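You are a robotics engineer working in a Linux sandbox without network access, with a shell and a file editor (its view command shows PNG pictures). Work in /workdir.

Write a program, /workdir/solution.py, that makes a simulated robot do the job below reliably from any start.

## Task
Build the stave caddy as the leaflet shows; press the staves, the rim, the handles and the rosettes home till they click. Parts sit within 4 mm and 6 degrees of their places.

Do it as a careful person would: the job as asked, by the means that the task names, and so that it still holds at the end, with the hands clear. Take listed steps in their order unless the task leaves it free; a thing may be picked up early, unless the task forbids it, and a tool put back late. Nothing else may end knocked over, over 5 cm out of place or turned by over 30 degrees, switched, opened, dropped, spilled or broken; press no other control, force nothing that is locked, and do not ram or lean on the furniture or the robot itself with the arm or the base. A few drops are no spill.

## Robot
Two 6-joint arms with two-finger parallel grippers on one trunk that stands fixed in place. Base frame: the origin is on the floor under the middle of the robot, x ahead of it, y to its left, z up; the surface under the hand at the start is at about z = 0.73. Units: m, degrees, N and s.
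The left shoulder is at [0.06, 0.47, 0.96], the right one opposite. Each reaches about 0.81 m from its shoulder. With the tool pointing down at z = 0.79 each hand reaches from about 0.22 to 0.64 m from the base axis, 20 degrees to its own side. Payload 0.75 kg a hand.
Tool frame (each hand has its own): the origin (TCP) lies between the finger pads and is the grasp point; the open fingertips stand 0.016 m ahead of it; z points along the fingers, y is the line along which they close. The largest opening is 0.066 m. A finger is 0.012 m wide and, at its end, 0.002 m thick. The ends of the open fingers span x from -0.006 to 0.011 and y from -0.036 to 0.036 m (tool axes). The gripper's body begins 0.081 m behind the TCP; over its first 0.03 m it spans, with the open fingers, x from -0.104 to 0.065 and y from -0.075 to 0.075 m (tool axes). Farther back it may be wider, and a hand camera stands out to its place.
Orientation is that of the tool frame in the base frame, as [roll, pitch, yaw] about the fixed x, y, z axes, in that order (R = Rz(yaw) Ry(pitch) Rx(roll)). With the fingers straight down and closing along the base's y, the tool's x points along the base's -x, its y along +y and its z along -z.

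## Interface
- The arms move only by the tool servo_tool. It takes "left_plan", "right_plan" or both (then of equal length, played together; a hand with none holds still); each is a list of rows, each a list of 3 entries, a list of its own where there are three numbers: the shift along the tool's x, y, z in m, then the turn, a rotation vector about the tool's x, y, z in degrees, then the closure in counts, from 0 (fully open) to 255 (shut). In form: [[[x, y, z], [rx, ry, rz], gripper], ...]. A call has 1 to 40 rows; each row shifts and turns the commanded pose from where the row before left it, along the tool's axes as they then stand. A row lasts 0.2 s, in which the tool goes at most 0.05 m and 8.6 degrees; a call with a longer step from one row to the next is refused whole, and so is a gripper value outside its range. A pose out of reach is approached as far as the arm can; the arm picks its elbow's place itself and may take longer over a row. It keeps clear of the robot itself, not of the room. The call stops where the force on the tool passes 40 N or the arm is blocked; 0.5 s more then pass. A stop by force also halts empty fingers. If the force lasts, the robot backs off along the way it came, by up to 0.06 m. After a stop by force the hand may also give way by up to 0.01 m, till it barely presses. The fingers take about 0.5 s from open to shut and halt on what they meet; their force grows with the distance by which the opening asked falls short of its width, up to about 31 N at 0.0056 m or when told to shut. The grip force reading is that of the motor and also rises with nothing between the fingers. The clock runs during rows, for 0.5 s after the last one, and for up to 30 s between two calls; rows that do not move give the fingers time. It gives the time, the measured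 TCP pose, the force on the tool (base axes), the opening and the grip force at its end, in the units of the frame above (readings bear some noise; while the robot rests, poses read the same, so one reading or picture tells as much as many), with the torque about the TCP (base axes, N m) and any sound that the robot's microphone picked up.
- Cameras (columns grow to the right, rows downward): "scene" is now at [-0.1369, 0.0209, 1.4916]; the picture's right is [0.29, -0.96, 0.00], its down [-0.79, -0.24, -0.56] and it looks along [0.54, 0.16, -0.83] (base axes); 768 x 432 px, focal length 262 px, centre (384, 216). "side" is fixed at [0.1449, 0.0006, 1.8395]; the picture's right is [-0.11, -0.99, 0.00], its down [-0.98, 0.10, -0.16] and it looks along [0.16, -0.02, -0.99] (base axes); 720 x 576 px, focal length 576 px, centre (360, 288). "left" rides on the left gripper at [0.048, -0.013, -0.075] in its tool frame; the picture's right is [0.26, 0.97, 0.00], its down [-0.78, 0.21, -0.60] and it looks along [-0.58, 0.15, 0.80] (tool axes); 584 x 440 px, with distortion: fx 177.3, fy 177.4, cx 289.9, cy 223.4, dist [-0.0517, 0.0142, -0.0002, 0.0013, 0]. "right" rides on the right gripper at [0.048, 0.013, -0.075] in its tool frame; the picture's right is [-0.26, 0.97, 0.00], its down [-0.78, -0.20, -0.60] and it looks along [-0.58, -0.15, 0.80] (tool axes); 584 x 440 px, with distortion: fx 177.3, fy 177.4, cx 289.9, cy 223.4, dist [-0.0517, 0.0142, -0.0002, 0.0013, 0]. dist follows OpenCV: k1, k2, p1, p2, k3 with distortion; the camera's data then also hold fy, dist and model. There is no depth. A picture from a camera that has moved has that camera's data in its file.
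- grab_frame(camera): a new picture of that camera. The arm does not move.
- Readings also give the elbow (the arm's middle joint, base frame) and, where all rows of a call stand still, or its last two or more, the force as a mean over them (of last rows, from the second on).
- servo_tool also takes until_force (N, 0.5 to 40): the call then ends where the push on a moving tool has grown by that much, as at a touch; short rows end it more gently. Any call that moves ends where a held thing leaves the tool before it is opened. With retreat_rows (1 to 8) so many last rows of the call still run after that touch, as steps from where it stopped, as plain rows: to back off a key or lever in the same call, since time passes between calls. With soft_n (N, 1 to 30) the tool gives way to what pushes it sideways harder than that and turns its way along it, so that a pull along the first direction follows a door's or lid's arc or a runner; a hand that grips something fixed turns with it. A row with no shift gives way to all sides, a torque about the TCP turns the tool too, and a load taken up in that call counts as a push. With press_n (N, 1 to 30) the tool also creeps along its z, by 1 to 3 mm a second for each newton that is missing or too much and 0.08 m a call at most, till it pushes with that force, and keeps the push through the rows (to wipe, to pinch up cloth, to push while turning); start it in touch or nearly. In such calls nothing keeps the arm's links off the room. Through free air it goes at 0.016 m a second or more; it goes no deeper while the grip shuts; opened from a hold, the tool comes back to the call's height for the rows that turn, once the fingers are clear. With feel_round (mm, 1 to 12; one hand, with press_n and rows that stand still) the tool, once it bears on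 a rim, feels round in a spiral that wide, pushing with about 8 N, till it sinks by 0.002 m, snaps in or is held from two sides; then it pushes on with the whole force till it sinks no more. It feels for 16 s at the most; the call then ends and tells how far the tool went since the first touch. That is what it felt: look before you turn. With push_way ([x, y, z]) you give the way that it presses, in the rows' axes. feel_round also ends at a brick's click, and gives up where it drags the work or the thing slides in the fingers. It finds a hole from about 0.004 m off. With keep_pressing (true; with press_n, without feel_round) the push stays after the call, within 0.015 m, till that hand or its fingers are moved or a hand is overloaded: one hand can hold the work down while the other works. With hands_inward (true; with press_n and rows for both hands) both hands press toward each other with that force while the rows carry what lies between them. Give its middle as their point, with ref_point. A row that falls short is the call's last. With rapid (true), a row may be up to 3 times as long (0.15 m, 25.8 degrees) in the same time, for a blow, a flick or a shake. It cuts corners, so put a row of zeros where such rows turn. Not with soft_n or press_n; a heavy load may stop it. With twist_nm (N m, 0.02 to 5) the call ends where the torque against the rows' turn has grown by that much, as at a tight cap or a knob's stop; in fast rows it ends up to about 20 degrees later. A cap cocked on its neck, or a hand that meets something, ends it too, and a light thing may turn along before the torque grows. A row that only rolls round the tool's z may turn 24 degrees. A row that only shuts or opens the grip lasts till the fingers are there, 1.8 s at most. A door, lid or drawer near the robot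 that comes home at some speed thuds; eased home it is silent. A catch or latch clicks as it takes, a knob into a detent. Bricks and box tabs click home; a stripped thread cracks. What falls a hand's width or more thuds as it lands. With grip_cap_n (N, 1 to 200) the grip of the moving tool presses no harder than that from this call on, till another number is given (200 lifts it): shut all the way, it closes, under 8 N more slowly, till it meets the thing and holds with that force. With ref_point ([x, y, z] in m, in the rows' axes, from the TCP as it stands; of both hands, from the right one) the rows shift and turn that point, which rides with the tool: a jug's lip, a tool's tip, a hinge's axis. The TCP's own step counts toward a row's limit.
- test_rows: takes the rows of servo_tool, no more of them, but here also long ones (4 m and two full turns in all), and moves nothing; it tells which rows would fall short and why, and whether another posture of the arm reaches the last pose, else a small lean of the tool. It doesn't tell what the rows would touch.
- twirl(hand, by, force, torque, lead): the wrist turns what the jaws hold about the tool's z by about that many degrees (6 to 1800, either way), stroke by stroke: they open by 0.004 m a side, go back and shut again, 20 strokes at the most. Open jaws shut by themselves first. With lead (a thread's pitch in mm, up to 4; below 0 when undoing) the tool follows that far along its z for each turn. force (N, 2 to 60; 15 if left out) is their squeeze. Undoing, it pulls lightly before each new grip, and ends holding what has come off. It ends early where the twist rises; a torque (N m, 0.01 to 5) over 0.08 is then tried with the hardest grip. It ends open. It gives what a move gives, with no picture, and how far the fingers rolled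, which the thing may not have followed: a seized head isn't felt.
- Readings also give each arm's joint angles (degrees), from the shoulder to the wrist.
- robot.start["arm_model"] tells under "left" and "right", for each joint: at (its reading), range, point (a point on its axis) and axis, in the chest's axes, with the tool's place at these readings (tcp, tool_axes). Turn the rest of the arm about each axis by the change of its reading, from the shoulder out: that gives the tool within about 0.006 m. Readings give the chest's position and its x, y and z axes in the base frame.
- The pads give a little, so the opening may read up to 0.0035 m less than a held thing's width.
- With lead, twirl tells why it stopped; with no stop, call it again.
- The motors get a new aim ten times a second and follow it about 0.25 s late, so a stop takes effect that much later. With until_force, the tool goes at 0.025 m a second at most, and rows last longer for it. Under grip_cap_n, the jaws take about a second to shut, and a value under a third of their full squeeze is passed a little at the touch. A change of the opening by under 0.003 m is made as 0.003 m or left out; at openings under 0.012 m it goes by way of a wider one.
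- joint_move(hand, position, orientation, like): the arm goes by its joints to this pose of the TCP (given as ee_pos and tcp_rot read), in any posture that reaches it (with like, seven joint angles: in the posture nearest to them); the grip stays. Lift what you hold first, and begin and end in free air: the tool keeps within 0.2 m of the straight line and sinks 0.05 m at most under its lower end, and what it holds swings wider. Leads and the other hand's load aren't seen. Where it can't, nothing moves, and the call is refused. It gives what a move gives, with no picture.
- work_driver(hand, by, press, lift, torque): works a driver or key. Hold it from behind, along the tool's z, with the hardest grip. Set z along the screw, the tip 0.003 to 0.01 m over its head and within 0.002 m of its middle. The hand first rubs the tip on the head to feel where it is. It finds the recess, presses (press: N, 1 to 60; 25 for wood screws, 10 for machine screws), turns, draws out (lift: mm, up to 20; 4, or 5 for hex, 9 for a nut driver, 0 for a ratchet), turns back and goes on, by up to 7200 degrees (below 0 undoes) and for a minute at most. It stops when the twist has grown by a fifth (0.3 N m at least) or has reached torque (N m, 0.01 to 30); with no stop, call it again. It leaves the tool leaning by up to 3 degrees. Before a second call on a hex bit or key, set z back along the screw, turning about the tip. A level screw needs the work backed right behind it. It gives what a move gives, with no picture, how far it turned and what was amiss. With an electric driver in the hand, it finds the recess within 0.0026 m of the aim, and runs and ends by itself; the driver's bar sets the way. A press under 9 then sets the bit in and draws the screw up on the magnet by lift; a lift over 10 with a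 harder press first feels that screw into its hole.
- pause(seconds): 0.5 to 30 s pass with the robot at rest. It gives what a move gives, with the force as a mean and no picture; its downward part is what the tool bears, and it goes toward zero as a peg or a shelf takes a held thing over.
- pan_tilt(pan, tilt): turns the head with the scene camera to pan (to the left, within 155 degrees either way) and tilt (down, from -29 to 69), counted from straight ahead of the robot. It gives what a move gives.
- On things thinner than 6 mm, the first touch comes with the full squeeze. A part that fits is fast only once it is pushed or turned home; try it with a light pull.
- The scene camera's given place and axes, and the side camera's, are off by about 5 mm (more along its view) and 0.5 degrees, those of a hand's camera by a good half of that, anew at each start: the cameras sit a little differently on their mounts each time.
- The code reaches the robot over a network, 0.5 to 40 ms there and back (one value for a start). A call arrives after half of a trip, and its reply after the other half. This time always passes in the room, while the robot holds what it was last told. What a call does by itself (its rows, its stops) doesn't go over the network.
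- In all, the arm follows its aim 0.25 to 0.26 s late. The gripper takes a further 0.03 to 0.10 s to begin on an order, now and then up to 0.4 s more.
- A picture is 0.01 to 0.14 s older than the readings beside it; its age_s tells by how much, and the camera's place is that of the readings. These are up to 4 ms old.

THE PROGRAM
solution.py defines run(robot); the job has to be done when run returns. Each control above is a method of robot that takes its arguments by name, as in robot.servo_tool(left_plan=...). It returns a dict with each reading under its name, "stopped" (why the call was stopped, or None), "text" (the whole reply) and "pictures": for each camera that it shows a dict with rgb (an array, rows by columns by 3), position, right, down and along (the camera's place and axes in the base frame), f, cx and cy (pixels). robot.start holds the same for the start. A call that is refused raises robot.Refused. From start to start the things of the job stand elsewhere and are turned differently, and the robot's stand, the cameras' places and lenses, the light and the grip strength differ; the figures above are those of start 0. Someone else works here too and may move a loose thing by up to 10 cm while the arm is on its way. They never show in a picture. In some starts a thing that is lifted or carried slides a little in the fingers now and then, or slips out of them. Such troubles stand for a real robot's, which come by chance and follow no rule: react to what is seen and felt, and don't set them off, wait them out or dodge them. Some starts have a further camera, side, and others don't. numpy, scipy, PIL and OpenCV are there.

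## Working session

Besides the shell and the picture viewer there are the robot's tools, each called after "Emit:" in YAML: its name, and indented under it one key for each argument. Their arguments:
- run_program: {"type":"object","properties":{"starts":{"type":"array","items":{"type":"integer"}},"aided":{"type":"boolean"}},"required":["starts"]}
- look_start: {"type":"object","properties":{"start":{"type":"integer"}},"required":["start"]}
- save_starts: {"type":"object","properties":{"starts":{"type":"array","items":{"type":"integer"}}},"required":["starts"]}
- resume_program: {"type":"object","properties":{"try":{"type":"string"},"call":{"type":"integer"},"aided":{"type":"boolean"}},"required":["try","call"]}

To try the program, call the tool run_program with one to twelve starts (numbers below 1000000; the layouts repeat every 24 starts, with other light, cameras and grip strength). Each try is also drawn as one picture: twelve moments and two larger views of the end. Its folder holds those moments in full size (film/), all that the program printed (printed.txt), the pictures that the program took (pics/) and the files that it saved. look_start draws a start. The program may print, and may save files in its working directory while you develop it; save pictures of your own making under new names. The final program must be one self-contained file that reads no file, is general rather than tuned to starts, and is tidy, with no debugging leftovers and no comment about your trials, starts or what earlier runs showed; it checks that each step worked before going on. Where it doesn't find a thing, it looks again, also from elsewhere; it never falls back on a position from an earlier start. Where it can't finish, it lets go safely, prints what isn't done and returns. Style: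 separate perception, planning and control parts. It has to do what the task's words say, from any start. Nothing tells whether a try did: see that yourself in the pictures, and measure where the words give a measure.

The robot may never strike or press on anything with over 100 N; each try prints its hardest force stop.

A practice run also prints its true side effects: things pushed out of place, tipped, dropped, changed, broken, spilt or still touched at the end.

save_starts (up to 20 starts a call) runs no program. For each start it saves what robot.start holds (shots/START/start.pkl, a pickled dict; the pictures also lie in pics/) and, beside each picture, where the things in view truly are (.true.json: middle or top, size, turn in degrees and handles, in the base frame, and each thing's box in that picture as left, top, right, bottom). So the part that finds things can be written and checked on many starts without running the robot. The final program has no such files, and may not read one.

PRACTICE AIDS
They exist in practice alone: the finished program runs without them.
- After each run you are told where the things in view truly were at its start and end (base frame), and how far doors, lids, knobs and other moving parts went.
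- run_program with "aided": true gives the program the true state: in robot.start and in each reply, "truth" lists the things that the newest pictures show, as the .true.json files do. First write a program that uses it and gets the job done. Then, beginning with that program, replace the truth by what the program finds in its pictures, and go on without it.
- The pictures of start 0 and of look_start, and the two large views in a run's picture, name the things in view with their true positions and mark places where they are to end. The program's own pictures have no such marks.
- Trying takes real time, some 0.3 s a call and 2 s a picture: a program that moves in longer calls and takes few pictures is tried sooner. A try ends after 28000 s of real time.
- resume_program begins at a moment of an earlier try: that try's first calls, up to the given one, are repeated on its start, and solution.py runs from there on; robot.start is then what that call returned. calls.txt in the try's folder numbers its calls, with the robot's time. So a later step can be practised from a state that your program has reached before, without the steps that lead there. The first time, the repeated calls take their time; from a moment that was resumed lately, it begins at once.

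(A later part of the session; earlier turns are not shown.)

```bash
cd /workdir/dev; ls; wc -l src/*.py; cat build.sh mres.sh; cat src/90_run.py; cat e30.py e31.py
```

```text
an2.py
an3.py
an4.py
an5.py
an6.py
an7.py
an8.py
an9.py
b1.pkl
b1.py
b2.pkl
b2.py
b3.py
b4.pkl
b4.py
b4.txt
b5.py
b6.py
b7.py
build.sh
c1.py
c2.py
c2_0.pkl
c2_1.pkl
c3.py
c4.py
c5.py
cal1.pkl
cal1.py
cal2.py
cal3.pkl
cal3.py
cal4.py
cam.py
ch_006_start0.pkl
ch_006_start3.pkl
ckname.py
crop.py
devlog.py
e1.py
e10.py
e11.py
e12.py
e13.py
e14.py
e15.py
e16.py
e2.py
e20.py
e21.py
e22.py
e23.py
e24.py
e3.py
e30.py
e31.py
e4.py
e5.py
e6.py
e7.py
e8.py
e9.py
ed.py
final.py
fing.pkl
fing.py
fing2.py
geo.py
h1.py
h10.py
h11.py
h2.py
h3.py
h4.py
h5.py
h6.py
h7.py
h8.py
h9.py
hb.pkl
hb.py
k1.py
lib.py
lib_old.py
m1.py
m2.py
m3.py
m4.py
m5.py
m6.py
m7.py
mont.py
mres.sh
multi.py
mv.py
near.py
off.py
p1.py
p2.py
p3.py
pd.py
pd2.py
plot.py
py
q.py
q1.py
q10.py
q11.pkl
q11.py
q12.py
q13.py
q14.py
q15.py
q16.py
q17.py
q18.py
q19.py
q2.py
q20.py
q21.py
q22.py
q23.py
q24.py
q25.py
q26.py
q27.py
q28.py
q29.py
q3.py
q30.py
q31.py
q4.pkl
q4.py
q5.py
q6.py
q7.py
q8.py
q9.py
r1.py
r2.pkl
r2.py
r3.py
r39.py
r39b.py
r39c.py
r39d.py
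r39e.py
r39f.py
r39g.py
r39h.py
r4.py
r5.py
res.sh
ro1.py
ro2.py
ro3.py
ro4.py
ro5.py
ro6.py
ro7.py
ro8.py
ro9.py
rp.py
rp2.py
rp3.py
s1.pkl
s1.py
s2.py
s3.py
s4.py
src
src_046
src_060
src_064
src_073
src_074
src_078
src_079
src_081
src_087
t.py
t1.py
t2.py
t3.py
t4.py
t5.py
t6.py
t7.py
t8.py
t9.npy
t9.py
t_pr.py
t_pr2.py
t_pr3.py
t_pr4.py
t_pr5.py
t_rim.py
t_sh.py
tb.py
tid.py
tidy_080.py
tr.py
views.py
vp.py
x10.py
x2.py
x3.py
x4.py
x5.py
x6.py
x7.py
x8.py
x9.py
x_base.py
   125 src/00_head.py
    64 src/05_kit.py
    80 src/10_robot.py
   207 src/20_view.py
   105 src/30_holes.py
    50 src/35_calib.py
   192 src/40_edges.py
    19 src/41_table.py
    83 src/42_staves.py
    50 src/43_pad.py
   166 src/44_bands.py
    62 src/46_rim.py
   173 src/47_handle.py
    36 src/48_caddy.py
   102 src/49_fallen.py
   238 src/50_control.py
   312 src/60_plan.py
   340 src/70_job.py
   631 src/80_steps.py
   221 src/82_top.py
    16 src/90_run.py
  3272 total
#!/bin/bash
# usage: build.sh [extra files...]  -> dev/lib.py (library) and solution.py (library + extras)
cd /workdir/dev
cat src/*.py > lib.py
cat lib.py "$@" > ../solution.py
#!/bin/bash
# usage: mres.sh "CASES list" [extra scripts]
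cd /workdir/dev; echo "CASES = $1" > ckname.py; shift; ./build.sh devlog.py ckname.py "$@" multi.py && python -c "import lib"


def run(robot):
    job = Job(robot)
    steps = [("finding the kit", job.get_ready), ("bringing the base within reach", job.centre_base), ("the pad", job.lay_pad),
             ("the staves", job.set_staves), ("the bands", job.slip_on_bands), ("the rim", job.fit_on_rim),
             ("the handles", job.fit_on_handles), ("the rosettes", job.fit_on_rosettes)]
    for done, (name, step) in enumerate(steps):
        try:
            step()
        except (Trouble, robot.Refused) as trouble:
            print("Stopped, as %s. Not done: %s." % (trouble, ", ".join(name for name, _ in steps[done:])))
            break
    else:
        print("The caddy is built.")
    job.withdraw()
_sits = Job.band_sits
def band_sits(self, arm):
    r = _sits(self, arm)
    on = [t for t in things("band") if np.linalg.norm(t["centre"][:2] - self.places["base"][:2, 3]) < 0.04]
    if (on or Spy.truth) and things("base"):
        good = len(on) == self.layers + 1 and all(t["tilt"] < 4 and np.linalg.norm(np.subtract(t["centre"], things("base")[0]["centre"])[:2]) < 0.004 for t in on) and max(t["centre"][2] for t in on) < self.layer_height(1)
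        log("TRUTH", r, good, [(t["centre"], t["yaw"], t["tilt"]) for t in on[-1:]] if not good else "")
        if not good and len(on) > self.layers: checkpoint(self, "hung")
    return r
Job.band_sits = band_sits
_ck = checkpoint
def checkpoint(job, tag):
    if tag != "low": _ck(job, tag)
_back = Job.back_off
def back_off(self, arm):
    _back(self, arm); checkpoint(self, "trouble")
Job.back_off = back_off
_lay = Job.lay_pad
def lay_pad(self): checkpoint(self, "centred"); _lay(self); checkpoint(self, "pad")
Job.lay_pad = lay_pad
_rim = Job.fit_on_rim
def fit_on_rim(self): _rim(self); checkpoint(self, "rim")
Job.fit_on_rim = fit_on_rim
def lying(): return [(t["centre"], t["yaw"], t["tilt"]) for t in things("stave") if t["centre"][2] < 0.78 or t["tilt"] > 5]
_seek = Job.seek_stave
def seek_stave(self):
    checkpoint(self, "seek")
    try: return _seek(self)
    finally:
        b = things("base"); log("TRUTH lying", lying(), "offset", b and self.places["base"][:2, 3] - b[0]["centre"][:2])
Job.seek_stave = seek_stave
run = guarded(run)

DROP = [None]
_rows_to = Arm.rows_to
def rows_to(self, aim, eased):
    rows = _rows_to(self, aim, eased)
    if DROP[0] is not None and self.closure == 255:
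        for row in rows:
            DROP[0] -= 1
            if DROP[0] < 0: row[2] = 190
        if DROP[0] < 0:
            log("DROPPING at", self.command[:3, 3]); DROP[0] = None; self.closure = 190
    return rows
Arm.rows_to = rows_to
_set = Job.set_staves
def set_staves(self):
    rng = np.random.default_rng(int(abs(self.places["rack"][0, 3]) * 1e7)); done = set(); _put = Job.put_stave
    slots = [rng.integers(0, 3), rng.integers(3, 7), rng.integers(7, 10)]
    def put_stave(self, arm):
        if self.slot in slots and self.slot not in done:
            done.add(self.slot); DROP[0] = int(rng.integers(2, 20)); log("INJECT", self.slot, DROP[0])
        try: _put(self, arm)
        finally: DROP[0] = None
    Job.put_stave = put_stave
    _set(self); log("STAVES DONE"); raise Trouble("test over")
Job.set_staves = set_staves
```

```bash
cd /workdir/dev; cat src/80_steps.py
```

```text
# ======================================================================================
# The job: its steps
# ======================================================================================

TCP = np.zeros(3)
TRIES = 14
BAND_PLAY, BAND_PINCH = 0.5 * MM, 0.5 * MM
TRIAL_SHIFTS = [(-0.4, 0), (-0.4, 0), (-1.9, 0), (1.1, 0), (-0.4, 1.5), (-0.4, -1.5)]


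class Job(Scout):
    @property
    def clicks(self):
        return self.left.clicks + self.right.clicks

    @property
    def clicked(self):
        """Whether a click has been heard since the present part was taken."""
        return self.clicks > self.earlier_clicks

    def persist(self, arm, take, put, sits):
        """Takes a part and puts it in its place, again and again until it sits there."""
        self.misses, self.offered, self.earlier_clicks = 0, False, self.clicks
        for self.tries in range(TRIES):
            try:
                if not arm.holds:
                    take(arm)
                    self.earlier_clicks = self.clicks
                put(arm)
            except Trouble:
                self.back_off(arm)
            if not arm.holds and sits(arm):
                return
        raise Trouble("it does not come to sit right")

    def back_off(self, arm):
        """Takes the hand straight up, with empty fingers a little apart; starts anew if it is stopped."""
        for _ in range(3):
            with contextlib.suppress(Trouble):
                arm.relax()
                if not arm.holds:
                    arm.grip(min(arm.width + 8 * MM, OPEN))
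                arm.rise(max(self.crossing(arm) - arm.target[2, 3], 0), stride=0.02)
                return
        raise Trouble("the %s hand does not come clear" % arm.name)

    def push_home(self, arm, tool, point, depth, opening):
        """Pushes the load into its holes, from a pose at their mouths, and lets go once it has sunk by depth.

        It is not pressed where the hand has landed wide; after each miss it is aimed a little differently.
        """
        mouth, self.offered = apply(tool, point), True
        ahead, aside = TRIAL_SHIFTS[self.misses % len(TRIAL_SHIFTS)]
        aim = shifted(tool, spin(2, bearing(mouth - arm.chain.shoulder)) @ (ahead, aside, 0) * MM)
        for _ in range(4):
            arm.settle(shifted(aim, 4.5 * MM * UP), point, within=MM, tries=3)
            before = arm.at(point) - apply(aim, point)  # dev
            arm.move(shifted(aim, -3 * MM * UP), stride=0.003, free=False)
            miss = arm.at(point) - apply(aim, point)
            note("land", before / MM, miss / MM)
            if miss[2] < -0.7 * MM or np.linalg.norm(miss[:2]) < 1.4 * MM:
                break
            arm.move(shifted(aim, 8 * MM * UP), stride=0.004, free=False)
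        for followed, deeper in ((1.5 * MM, 1.2 * depth), (0.8 * depth, 2.2 * depth)):
            if not self.clicked and arm.at(point)[2] < mouth[2] - followed:
                arm.move(shifted(aim, -deeper * UP), stride=0.003, free=False)
        if not self.clicked:
            arm.press(aim, point, 16, mouth[2] - 0.018, mouth[2] - depth)
        note("try", ahead, aside, before / MM, miss / MM, (arm.at(point) - mouth) / MM, arm.force)
        if not self.clicked and arm.at(point)[2] > mouth[2] - depth:
            self.misses += 1
            arm.move(shifted(aim, 0.012 * UP), stride=0.004, free=False)
            if not self.rimmed or self.spot_caddy(arm.past_load(arm.look())):
                raise Trouble("it has missed its hole")
            # The caddy has come along, so the pin is in its hole after all.
            note("STUCK")
            arm.move(shifted(aim, -2 * MM * UP), stride=0.003, free=False)
        arm.grip(opening)

    def tap_home(self, arm, point, place, blocks, give):
        """Sets the shut fingertips on a point, draws it over its place and presses; returns whether it bore them."""
        tool, tip = tapping_pose(arm.chain, point, blocks)
        arm.travel(shifted(tool, 6 * MM * UP), max(tool[2, 3] + 0.02, arm.target[2, 3]), 0)
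        arm.settle(shifted(tool, 4 * MM * UP), tip, within=MM)
        arm.move(shifted(tool, -3 * MM * UP), stride=0.003, free=False)
        arm.bear(tool, tip, 5)
        if not self.clicked:
            arm.press(shifted(tool, place - point), tip, 31, point[2] - give)
        bore = arm.at(tip)[2] > point[2] - give
        arm.rise(0.025)
        return bore

    # The base

    def centre_base(self):
        """Hauls the base to where both arms reach it well."""
        points, room = sight_room([view for _, view in self.table_views], self.places["base"])
        spot, far, self.clearing = work_spot(points, room, self.places["base"])
        note("spot", spot[:2, 3], far[:2, 3])
        arm = self.right
        for _ in range(8):
            self.seek_caddy(arm)
            base = self.places["base"]
            turn = wrap(yaw_of(spot) - yaw_of(base), 180)
            way, detour = apart(base, spot), apart(base, far)
            note("base", base[:2, 3], yaw_of(base))
            if way < 0.015 and abs(turn) < 18:
                break
            end, way = (far, detour) if abs(turn) > 20 + way / 0.0015 and way < detour else (spot, way)
            end = flat_pose(*end[:3, 3], yaw_of(base) + np.sign(turn) * min(abs(turn), 10 + way / 0.0015))
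            other = self.left if arm is self.right else self.right
            if plan_haul(other.chain, base, end)[0] > plan_haul(arm.chain, base, end)[0] + 0.1:
                self.park(arm)
                arm = other
                continue
            with contextlib.suppress(Trouble):
                self.haul(arm, base, end)
            arm.relax()
            arm.rise(0.04)
            arm.closure = 0
        self.park(self.left)

    def haul(self, arm, start, end):
        _, grip, width = plan_haul(arm.chain, start, end)
        note("haul", arm.name, width, _, tilt_of(grip))
        corner = lowest_corner(30)
        arm.travel(shifted(start @ grip, 6 * MM * UP), 0.85, width)
        arm.settle(shifted(start @ grip, 6 * MM * UP), corner, within=1.2 * MM)
        arm.move(shifted(start @ grip, -3 * MM * UP), stride=0.004, free=False)
        arm.bear(start @ grip, corner, 8)
        depth = arm.at(corner)[2]
        note("depth", (depth - BASE_TOP) / MM)
        if depth < BASE_TOP - 0.011:
            raise Trouble("the fingertips have missed the base")
        distance, angle = gap(start, end)
        count = int(max(distance / 0.018, angle / 8)) + 1
        for share in np.r_[np.arange(1, count + 1) / count, 1]:
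            arm.bear(blend(start, end, share) @ grip, corner, 8)
            self.places["base"] = levelled(arm.tool @ inverse(grip), BASE_TOP)
            if arm.at(corner)[2] > depth + 3.5 * MM:
                raise Trouble("the fingertips have come out of the holes")

    # The pad

    def lay_pad(self):
        self.seek_caddy(self.right)
        self.pad_drift = np.zeros(3)
        self.persist(self.right, self.take_pad, self.put_pad, self.pad_sits)

    def take_pad(self, arm):
        pad = self.seek_pad()
        blocks = self.tray_blocks() + [Block(self.places["rim"], BASE_HALF, self.places["rim"][2, 3])]
        easy, grip, pad, _ = best_transfer(arm.chain, pad_grips(), OPEN, (either_way(pad), blocks, 0.06),
                                           (either_way(self.places["base"]), [], 0.06))
        note("pad grip", pad[:3, 3] / MM, easy, 180 - tilt_of(grip), grip[:3, 3] / MM)
        if easy < 0 and ease(arm.chain, pad @ grip, OPEN, blocks, 0.06) < 0.2 and self.tries < 5:
            self.places["pad"] = roomier_place(arm.chain, pad, blocks)
            self.slide_pad(arm, pad, self.places["pad"], blocks)
            raise Trouble("the pad had no room for the hand")
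        arm.travel(shifted(pad @ grip, 0.045 * UP), SAFE_HEIGHT, OPEN)
        pads = find_pads(arm.look(), pad[:2, 3], 0.08, pad[2, 3], ANY_LEVEL)
        if not pads or gap(turned_like(pads[0], pad), pad)[0] > 0.015:
            raise Trouble("the pad is no longer where it was")
        pad = turned_like(pads[0], pad)
        arm.move(shifted(pad @ grip, 0.018 * UP))
        arm.settle(shifted(pad @ grip, 0.018 * UP))
        arm.move(pad @ grip, stride=0.008)
        held = inverse(pad) @ arm.tool
        arm.grip(0.052)
        note("pad width", arm.width, (held - grip)[:3, 3] / MM)
        if not arm.holds:
            raise Trouble("the pad is not in the fingers")
        arm.load, arm.load_bodies = inverse(shifted(grip, (held - grip)[:3, 3] * [1, 0, 1])), [PAD_BODY]
        arm.taken_at = pad @ grip
        arm.rise(0.02)

    def slide_pad(self, arm, pad, end, blocks):
        """Sets both fingertips on the pad and slides it to another pose."""
        grip, width, lean = plan_slide(arm.chain, pad, end, blocks)
        note("slide", (end - pad)[:3, 3] / MM, wrap(yaw_of(end) - yaw_of(pad)), lean, width, yaw_of(pad @ grip), clearance(pad @ grip, width, blocks))
        arm.travel(shifted(pad @ grip, 0.11 * UP), self.floor, width)
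        arm.move(shifted(pad @ grip, 8 * MM * UP), stride=0.02)
        arm.move(shifted(pad @ grip, -2 * MM * UP), stride=0.003, free=False)
        for share in np.linspace(0, 1, 6):
            arm.bear(blend(pad, end, share) @ grip, lowest_corner(lean), 6)
        self.back_off(arm)

    def put_pad(self, arm):
        self.seek_caddy(arm)
        base = shifted(self.places["base"], -self.pad_drift)
        tool = easiest(arm.chain, [place @ inverse(arm.load) for place in either_way(base)], arm.width)
        arm.travel(shifted(tool, 5 * MM * UP), BASE_TOP + 0.06)
        arm.settle(shifted(tool, 5 * MM * UP))
        arm.move(shifted(tool, -0.5 * MM * UP), stride=0.003, free=False)
        arm.grip(OPEN)
        arm.rise(0.03)

    def pad_sits(self, arm):
        """Whether the pad lies in the middle of the base; a small miss is allowed for in the next try."""
        pad, base = self.sight_laid_pad(arm), self.places["base"]
        if pad is None:
            return False
        self.places["pad"] = pad
        distance, angle = gap(pad, base)
        if distance < 5 * MM:
            self.pad_drift += 0.6 * (pad - base)[:3, 3]
        return max(distance / MM, angle) < min(2 + 0.25 * self.tries, 4)

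    def mind_pad(self, arm):
        """Slides the pad back to the middle of the base if it has been jogged."""
        for _ in range(4):
            pad, base = self.sight_laid_pad(arm), self.places["base"]
            if pad is None:
                continue
            distance, angle = gap(pad, base)
            if distance < 3 * MM and angle < 4.5:
                return
            end = pose(blend(pad, base, 1.4)[:3, 3], blend(pad, base, 2 * (angle > 4))[:3, :3])
            with contextlib.suppress(Trouble):
                self.slide_pad(arm, pad, end, self.stave_blocks())
        if pad is None:
            raise Trouble("the pad is no longer on the base")

    # The staves

    def set_staves(self):
        for self.slot in np.flatnonzero(self.racked):
            self.hole, self.upended, self.turned = self.free_holes()[-1], False, False
            self.places.pop("stave", None)
            self.persist(self.right, self.take_stave, self.put_stave, self.stave_sits)
            self.racked[self.slot] = False
            self.mind_pad(self.right)
            checkpoint(self, "stave")

    def free_holes(self):
        """The base's empty holes, beginning with the one nearest to the right shoulder."""
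        distances = np.linalg.norm(apply(self.places["base"], STAVE_HOLES) - self.right.chain.shoulder, axis=1)
        return [hole for hole in distances.argsort() if not self.standing[hole]]

    def stave_top(self):
        return apply(self.places["base"], STAVE_HOLES[self.hole] + (STAVE_TOP - BASE_TOP) * UP)

    def take_stave(self, arm):
        """Takes the next stave from the rack, to which it may yet slip back, or from where it has fallen."""
        if self.upended:
            return self.turn_stave(arm)
        if not self.racked[self.slot]:
            return self.gather_stave(arm)
        foot = apply(self.places["rack"], RACK_PLACES[self.slot])
        grip = self.over_stave(arm, foot, self.tray_blocks(without=self.slot))
        note("stave", self.slot, "hole", self.hole, 180 - tilt_of(grip))
        view = arm.look()
        rack, backing, _ = fit_rack(view, self.places["rack"], self.racked)
        seen = apply(rack, RACK_PLACES[self.slot])
        note("racked", (seen - foot) / MM, backing, _[self.slot])
        if backing < 0.35:
            self.seek_rack()
            raise Trouble("the stave rack is no longer where it was")
        self.places["rack"], self.racked[self.slot] = rack, False
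        if self.tries:
            _, top, backing = sight_loose_stave([view], seen)
            note("leans?", (top - seen) / MM, backing)
            if backing > 0.5:
                seen = top - STAVE_LENGTH * UP
            elif fit_rack(view, rack, self.racked)[2][self.slot] > 0.88:
                return self.gather_stave(arm)
        self.close_on(arm, self.reach_for(arm, pose(seen), grip, 0.026, 0.012 * UP), [STAVE_BODY])
        self.racked[self.slot] = True
        if arm.width < 6 * MM and self.tries < 2:
            arm.grip(0.026)
            raise Trouble("the stave is at the fingers' edge")
        arm.rise(0.025)

    def over_stave(self, arm, foot, blocks):
        """Takes the open fingers over an upright stave; returns the grip for it."""
        _, (pick, _) = stave_grip(arm.chain, [(foot + STAVE_LENGTH * UP, 0.026, blocks, 0.11),
                                              (self.stave_top(), 0.02, self.stave_blocks(), 0.11)])
        arm.travel(shifted(pick, 0.035 * UP), self.floor, 0.04)
        return shifted(pick, -foot)

    def pluck_stave(self, arm):
        """Takes a stave that has stayed upright on the pad or the base; returns whether there was one."""
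        self.spot_caddy(self.look_at(arm, self.places["base"][:3, 3], 0.26) or arm.look())
        foot = find_stray_stave(self.all_round(arm, self.places["base"][:3, 3], 0.26), self.places["base"])
        if foot is None:
            return False
        grip = self.over_stave(arm, foot, self.stave_blocks())
        _, top, backing = sight_loose_stave([self.past_staves(arm.look())], foot)
        note("stray again", (top - foot) / MM, backing)
        seen = top - STAVE_LENGTH * UP if backing > 0.5 else foot
        self.close_on(arm, self.reach_for(arm, pose(seen), grip, 0.026, 0.012 * UP), [STAVE_BODY])
        arm.rise(0.025)
        return True

    def gather_stave(self, arm):
        """Takes a fallen stave by its top; one on the base, or one that is hard to get at, is laid down elsewhere instead."""
        if self.pluck_stave(arm):
            return
        stave = self.seek_stave()
        on_base = self.off_base(apply(stave, STAVE_AXIS)) < 0
        if not on_base:
            self.mind_pad(arm)
        self.hole = self.free_holes()[0]
        ways = [turned_like(stave, self.places["stave"])] if self.turned else either_way(stave)
< truncated lines 307-345 >
...f.mistaken.append(stave)
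            raise Trouble("the stave lies out of the hands' reach")
        with self.turn_of(arm):
            self.pick_stave(arm, stave, grip)
            self.set_down(arm, bed @ FROM_FOOT @ inverse(arm.load))
            self.places["stave"] = bed

    @contextlib.contextmanager
    def turn_of(self, arm):
        """Leaves the middle of the table to one arm for a while, and then to the right one again."""
        if arm is self.left:
            self.park(self.right)
        try:
            yield
        finally:
            self.back_off(arm)
            self.park(self.left)

    def shove_base(self, point, blocks):
        """Pushes the base, with the shut fingertips, a little away from what lies at this point beside it."""
        base = self.places["base"]
        local = apply(inverse(base), point)[:2]
        axis = np.argmax(np.abs(local) - BASE_HALF)
        out = np.sign(local[axis]) * base[:3, axis]
        arm = self.left if out[1] > 0.5 else self.right
        tool, tip = tapping_pose(arm.chain, base[:3, 3] + (BASE_HALF[axis] + 4 * MM) * out - 6 * MM * UP, blocks)
        note("shove", arm.name, out, 180 - tilt_of(tool), clearance(tool, 0.0, blocks))
        with self.turn_of(arm):
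            arm.travel(shifted(tool, 0.01 * (out + UP)), self.floor, 0)
            arm.settle(shifted(tool, 0.01 * out), tip, within=MM)
            arm.move(shifted(tool, -0.022 * out), shifted(tool, -0.01 * out), stride=0.004, free=False)
        self.places["base"] = shifted(base, -0.02 * out)

    def pick_stave(self, arm, stave, grip):
        """Takes a lying stave. If the fingers shut over it, it may lie against an edge, and is scraped towards the base."""
        self.places["stave"] = stave
        arm.travel(shifted(stave @ grip, 0.025 * UP), self.floor, 0.04)
        seen, likeness = fit_lying_stave([self.past_upright(arm.look())], stave, [0], range(-8, 9, 2))
        note("lying again", apply(inverse(stave), seen[:3, 3]) / MM, gap(seen, stave)[1], likeness)
        if likeness < 0.1:
            self.mistaken.append(stave)
            raise Trouble("the stave is no longer where it was")
        self.reach_for(arm, seen, grip, 0.018, 0.012 * UP)
        arm.move(shifted(seen @ grip, -7 * MM * UP), stride=0.003, free=False)
        arm.load, arm.load_bodies = inverse(arm.tool) @ seen @ FROM_FOOT, [STAVE_BODY]
        arm.grip(0)
        note("picked", arm.width, (arm.tool - seen @ grip)[:3, 3] / MM, arm.force)
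        if not arm.holds:
            tool = arm.tool
            inward = tool[:3, 1] * np.sign(tool[:3, 1] @ (self.places["base"] - tool)[:3, 3])
            for way in (-7, 5, 14):
                arm.bear(shifted(tool, way * MM * inward), FINGERTIP * UP, 4)
            raise Trouble("the stave is not in the fingers")
        if not 5.7 * MM < arm.width < 12 * MM:
            self.mistaken.append(stave)
            arm.grip(0.03)
            raise Trouble("that was no stave")
        arm.rise(0.04)

    def put_stave(self, arm):
        """Sights the stave and the base together, then pushes it in; a hand that leans far sees the base only from over the hole."""
        rotation = holding_pose(arm.chain, self.stave_top(), arm.load, self.stave_blocks())[:3, :3]
        leaning = rotation[2, 2] > -0.67

        def upright(foot):
            return grip_at(foot, turn_onto(rotation @ arm.load[:3, 2], UP) @ rotation, arm.load[:3, 3])

        def sight(view, close):
            stave, backing = sight_held_stave([view, close], arm.tool, arm.tool @ arm.load)
            if self.tries:
                # One that had slipped may have stood on top of the rack, and is then held lower down.
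                other = sight_held_stave([view, close], arm.tool, arm.tool @ arm.load @ pose(RACK_HEIGHT * UP))
                stave, backing = other if other[1] > max(backing + 0.12, 0.6) else (stave, backing)
            note("held", apply(inverse(arm.tool), stave[:3, 3]) / MM - arm.load[:3, 3] / MM, tilt_of(stave), backing)
            if backing < 0.35:
                raise Trouble("the stave is not to be seen in the fingers")
            arm.load = inverse(arm.tool) @ stave

        if leaning:
            view = self.seek_caddy(arm)
            arm.travel(upright(self.stave_top() + 0.016 * UP), self.crossing(arm))
            sight(view, arm.look())
            arm.move(upright(self.stave_top() + 0.016 * UP), upright(self.stave_top() - 0.072 * UP))
        else:
            arm.travel(upright(apply(self.places["base"], (0, 0, 0.1))), self.crossing(arm))
            view = arm.look()
            self.confirm_caddy(arm, arm.past_load(view))
            arm.travel(upright(apply(self.places["base"], (0, 0, 0.028))), arm.target[2, 3])
        close = arm.look()
        sight(view, close)
        if leaning:
            self.spot_caddy(arm.past_load(close))
        else:
            self.confirm_caddy(arm, arm.past_load(close))
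        hole, foot = apply(self.places["base"], STAVE_HOLES[self.hole]), arm.load[:3, 3]
        arm.move(upright(hole + 0.028 * UP))
        arm.move(upright(hole + 0.004 * UP))
        self.push_home(arm, upright(hole), foot, 5.5 * MM, 0.02)
        arm.rise(0.035)

    def stave_sits(self, arm):
        """Whether a stave stands in the hole; if none has clicked, the fingertips feel for it and press it home.

        Its ends look alike, but only its foot clicks: one that had fallen and does not click stands on its head.
        """
        offered, self.offered, firm, absent = self.offered, False, 0, 0
        while offered and not self.clicked and firm < 2 and absent < 2:
            arm.closure = 0
            views = [self.seek_caddy(arm) for _ in range(2)]
            _, top, backing = sight_loose_stave(views, self.stave_top() - (STAVE_LENGTH - MM) * UP)
            note("in hole?", (top - self.stave_top()) / MM, backing)
            if self.tap_home(arm, top if backing > 0.3 else self.stave_top(), self.stave_top(), self.stave_blocks(), 6 * MM):
                firm += 1
            else:
                absent += 0.25 if backing > 0.5 else 1
            note("tapped", self.clicked, firm, absent)
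        self.upended = firm == 2 and not self.clicked and "stave" in self.places and self.tries < TRIES - 5
        self.standing[self.hole] = offered and absent < 2 and not self.upended
        return self.standing[self.hole]

    # The bands

    def slip_on_bands(self):
        self.park(self.right)
        while self.layers < len(BANDS):
            self.colour = BANDS[self.layers]
            self.persist(self.left, self.take_band, self.put_band, self.band_sits)
            self.layers += 1
            checkpoint(self, "band")
        self.park(self.left)

    def band_places(self, depth):
        """The poses of a band whose underside is so far below the staves' tops."""
        return either_way(levelled(self.places["base"], STAVE_TOP - depth))

    def take_band(self, arm):
        ends = self.band_places(0.012), self.stave_blocks(), 0.05
        if self.caught is not None:
            return self.free_band(arm, *plan_hooking(arm.chain, self.caught, self.stave_blocks(), ends)[1:3])
        _, grip, band, _ = plan_hooking(arm.chain, self.seek_band(self.colour), self.band_blocks(), ends)
        note("band grip", band[:3, 3] / MM, tilt_of(band), 180 - tilt_of(grip), grip[:3, 3] / MM)
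        arm.travel(shifted(band @ grip, 0.07 * UP), SAFE_HEIGHT, 0.04)
        seen, backing = fit_band([arm.look().shrunk(2)], band)
        note("band again", (seen - band)[:3, 3] / MM, backing)
        if backing < 0.4:
            raise Trouble("the band is no longer where it was")
        self.hook(arm, seen, grip)
        self.lift_clear(arm)

    def free_band(self, arm, grip, band):
        """Lifts off a band that has caught on the staves' tops."""
        note("free", band[2, :2], grip[:3, 3] / MM, 180 - tilt_of(grip), ease(arm.chain, band @ grip, 0.022, self.stave_blocks()))
        arm.travel(shifted(band @ grip, 0.04 * band[:3, 2]), SAFE_HEIGHT, 0.022)
        self.hook(arm, band, grip)
        arm.rise(STAVE_TOP + 0.02 - apply(band, np.vstack(BAND_BODY))[:, 2].min(), stride=0.006)
        arm.taken_at = easiest(arm.chain, [place @ grip for place in either_way(self.places[self.colour])], 0.022)

    def hook(self, arm, band, grip):
        """A grip would squash a band. So the fingers leave its wall some play, and roll until it hangs in them."""
        self.reach_for(arm, shifted(band, 4 * MM * band[:3, 2]), grip, 0.022, 0.018 * band[:3, 2])
        arm.move(band @ grip, stride=0.003, free=False)
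        arm.taken_at, miss = band @ grip, apply(inverse(band @ grip), arm.at(TCP))
        note("band reached", miss / MM)
        grip = grip @ pose(miss * [1, 0, 1])
        self.leave_play(arm)
        droop = np.degrees(np.arctan((arm.width - BAND_WALL) / (16 * MM)))
        arm.move(band @ about_wall(droop + 5) @ grip, stride=0.003, free=False)
        note("rolled", arm.width)
        if arm.width < BAND_WALL - BAND_PINCH:
            arm.grip(0.022)
            raise Trouble("the fingers pinch the band")
        arm.hooking, arm.load, arm.load_bodies = arm.closure, inverse(about_wall(droop) @ grip), BAND_BODY

    def leave_play(self, arm):
        """Shuts the fingers on a band's wall, which they do only roughly, until they leave it the right play."""
        width = BAND_WALL + BAND_PLAY
        for attempt in range(9):
            arm.grip(width)
            note("band play", arm.width, width)
            excess = arm.width - BAND_WALL - BAND_PLAY
            if arm.holds:
                break
            if -0.6 * MM < excess < (0.35 + 0.1 * attempt) * MM:
                return
            width = BAND_WALL + BAND_PLAY - np.clip(0.3 * excess, -0.25 * MM, 0.25 * MM)
            arm.grip(0.014)
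        arm.grip(0.022)
        raise Trouble("the fingers pinch the band")

    def reach_for(self, arm, part, grip, width, offset):
        """Comes to a part from this offset, with the fingers so far apart; returns the grip that it has got to."""
        tool = arm.taken_at = part @ grip
        arm.closure = closure_for(width)
        arm.move(shifted(tool, offset), stride=0.02)
        arm.settle(shifted(tool, offset), within=1.2 * MM, tries=3)
        arm.move(tool, stride=0.008)
        miss = apply(inverse(tool), arm.at(TCP))
        note("reached", miss / MM)
        if np.linalg.norm(miss) > 7 * MM:
            raise Trouble("the fingers have met something")
        return grip @ pose(miss * [1, 0, 1])

    def close_on(self, arm, grip, bodies):
        """Shuts the fingers on a part that they have reached with this grip."""
        arm.load, arm.load_bodies = inverse(grip), bodies
        arm.grip(0)
        note("closed", arm.width)
        if not arm.holds:
            raise Trouble("it is not in the fingers")

    def set_down(self, arm, tool):
        """Lets go of the load at this pose of the tool."""
        above = shifted(tool, (max(PLATFORM_EDGE + 0.1 - tool[0, 3], 0), 0, 0.04))
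        arm.travel(above, self.crossing(arm))
        arm.move(shifted(tool, 0.02 * UP), shifted(tool, MM * UP), stride=0.008, free=False)
        arm.grip(min(arm.width + 0.016, OPEN))
        arm.rise(0.04)

    def put_back(self, arm):
        self.set_down(arm, arm.taken_at)

    def lift_clear(self, arm):
        """Lifts the load off the tray; where the robot's platform stands out over it, it is drawn forward first."""
        corners, start = apply(arm.tool @ arm.load, np.vstack(arm.load_bodies)), arm.target
        forward = PLATFORM_EDGE + 0.02 - corners[:, 0].min()
        if forward > 0.005:
            lift = np.clip(PLATFORM_FACE[0] + 2 * MM - corners[:, 2].max(), 0.01, 0.03)
            arm.move(shifted(start, lift * UP), shifted(start, (forward, 0, lift)), stride=0.012, free=False)
        arm.rise(start[2, 3] + 0.03 - arm.target[2, 3])

    def hover(self, arm, places, blocks=()):
        """Holds the load at the easiest of these poses and takes a picture."""
        tool = easiest(arm.chain, [place @ inverse(arm.load) for place in places], arm.width, blocks, 0.02)
        arm.travel(tool, max(tool[2, 3], self.crossing(arm)))
        return arm.look()

    def confirm_caddy(self, arm, view):
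        """Notes where the view shows the base. If it does not, the base is sought from elsewhere, and a second try makes do with that."""
        known, tool = self.places["base"], arm.target
        if not self.spot_caddy(view):
            self.seek_caddy(arm)
            if not self.tries or apart(known, self.places["base"]) > 4 * MM:
                raise Trouble("the base is no longer where it was")
            arm.travel(tool, self.crossing(arm))

    def put_band(self, arm):
        """Hooks the band's far corner over the staves, draws it back until the near one clears them, and lowers it."""
        views, tools, taken, self.offered = [], [], arm.load, True
        near = np.sign(inverse(taken)[:3, 3]) * [1, 1, 0]

        def sight(view):
            views.append(view)
            tools.append(arm.tool)
            arm.load, contrast = sight_held_band(views, tools, taken)
            if contrast < 0.52 or arm.width < BAND_WALL - BAND_PINCH:
                self.set_down(arm, shifted(arm.taken_at, 0.022 * UP))
                raise Trouble("the band does not hang right in the fingers")
            self.confirm_caddy(arm, arm.past_load(view))

        def held_at(drawn, up, tilt):
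            band = turned_like(self.band_places(0)[0], arm.tool @ arm.load)
            turn = from_rotvec(tilt * np.cross(near, UP) * [1, 0.6, 0])
            return band @ pose((drawn * near + up * UP) * MM, turn) @ inverse(arm.load)

        sight(self.hover(arm, self.band_places(-0.035)))
        arm.move(held_at(-3, 18, 8))
        sight(arm.look())
        arm.settle(held_at(-3, 13, 8), arm.load[:3, 3], within=0.8 * MM)
        checkpoint(self, "low")
        for stage in [held_at(-3, 0, 8)], [held_at(-1, -1, 8)], [held_at(-1, -6, 4), held_at(-0.5, -13, 1)]:
            arm.move(*stage, stride=0.003, free=False)
            note("stage", apply(inverse(held_at(0, 0, 0) @ arm.load), apply(arm.tool, arm.load[:3, 3])) / MM * (near + UP))
            checkpoint(self, "low")
        arm.grip(0.03)
        arm.rise(0.05)

    def band_sits(self, arm):
        """Whether the band lies level round the staves; one that has caught on them is noted."""
        arm.closure, views = 0, []
        while self.offered and len(views) < 2:
            views.append(self.past_staves(self.seek_caddy(arm)))
            band = sight_placed_band(views, self.places["base"], self.layers)
            sits = band is not None and tilt_of(band) < 4 and gap(band, levelled(self.places["base"], self.layer_height()))[0] < 9 * MM
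            self.caught = None if sits else band
            if sits:
                return True
        return False
```

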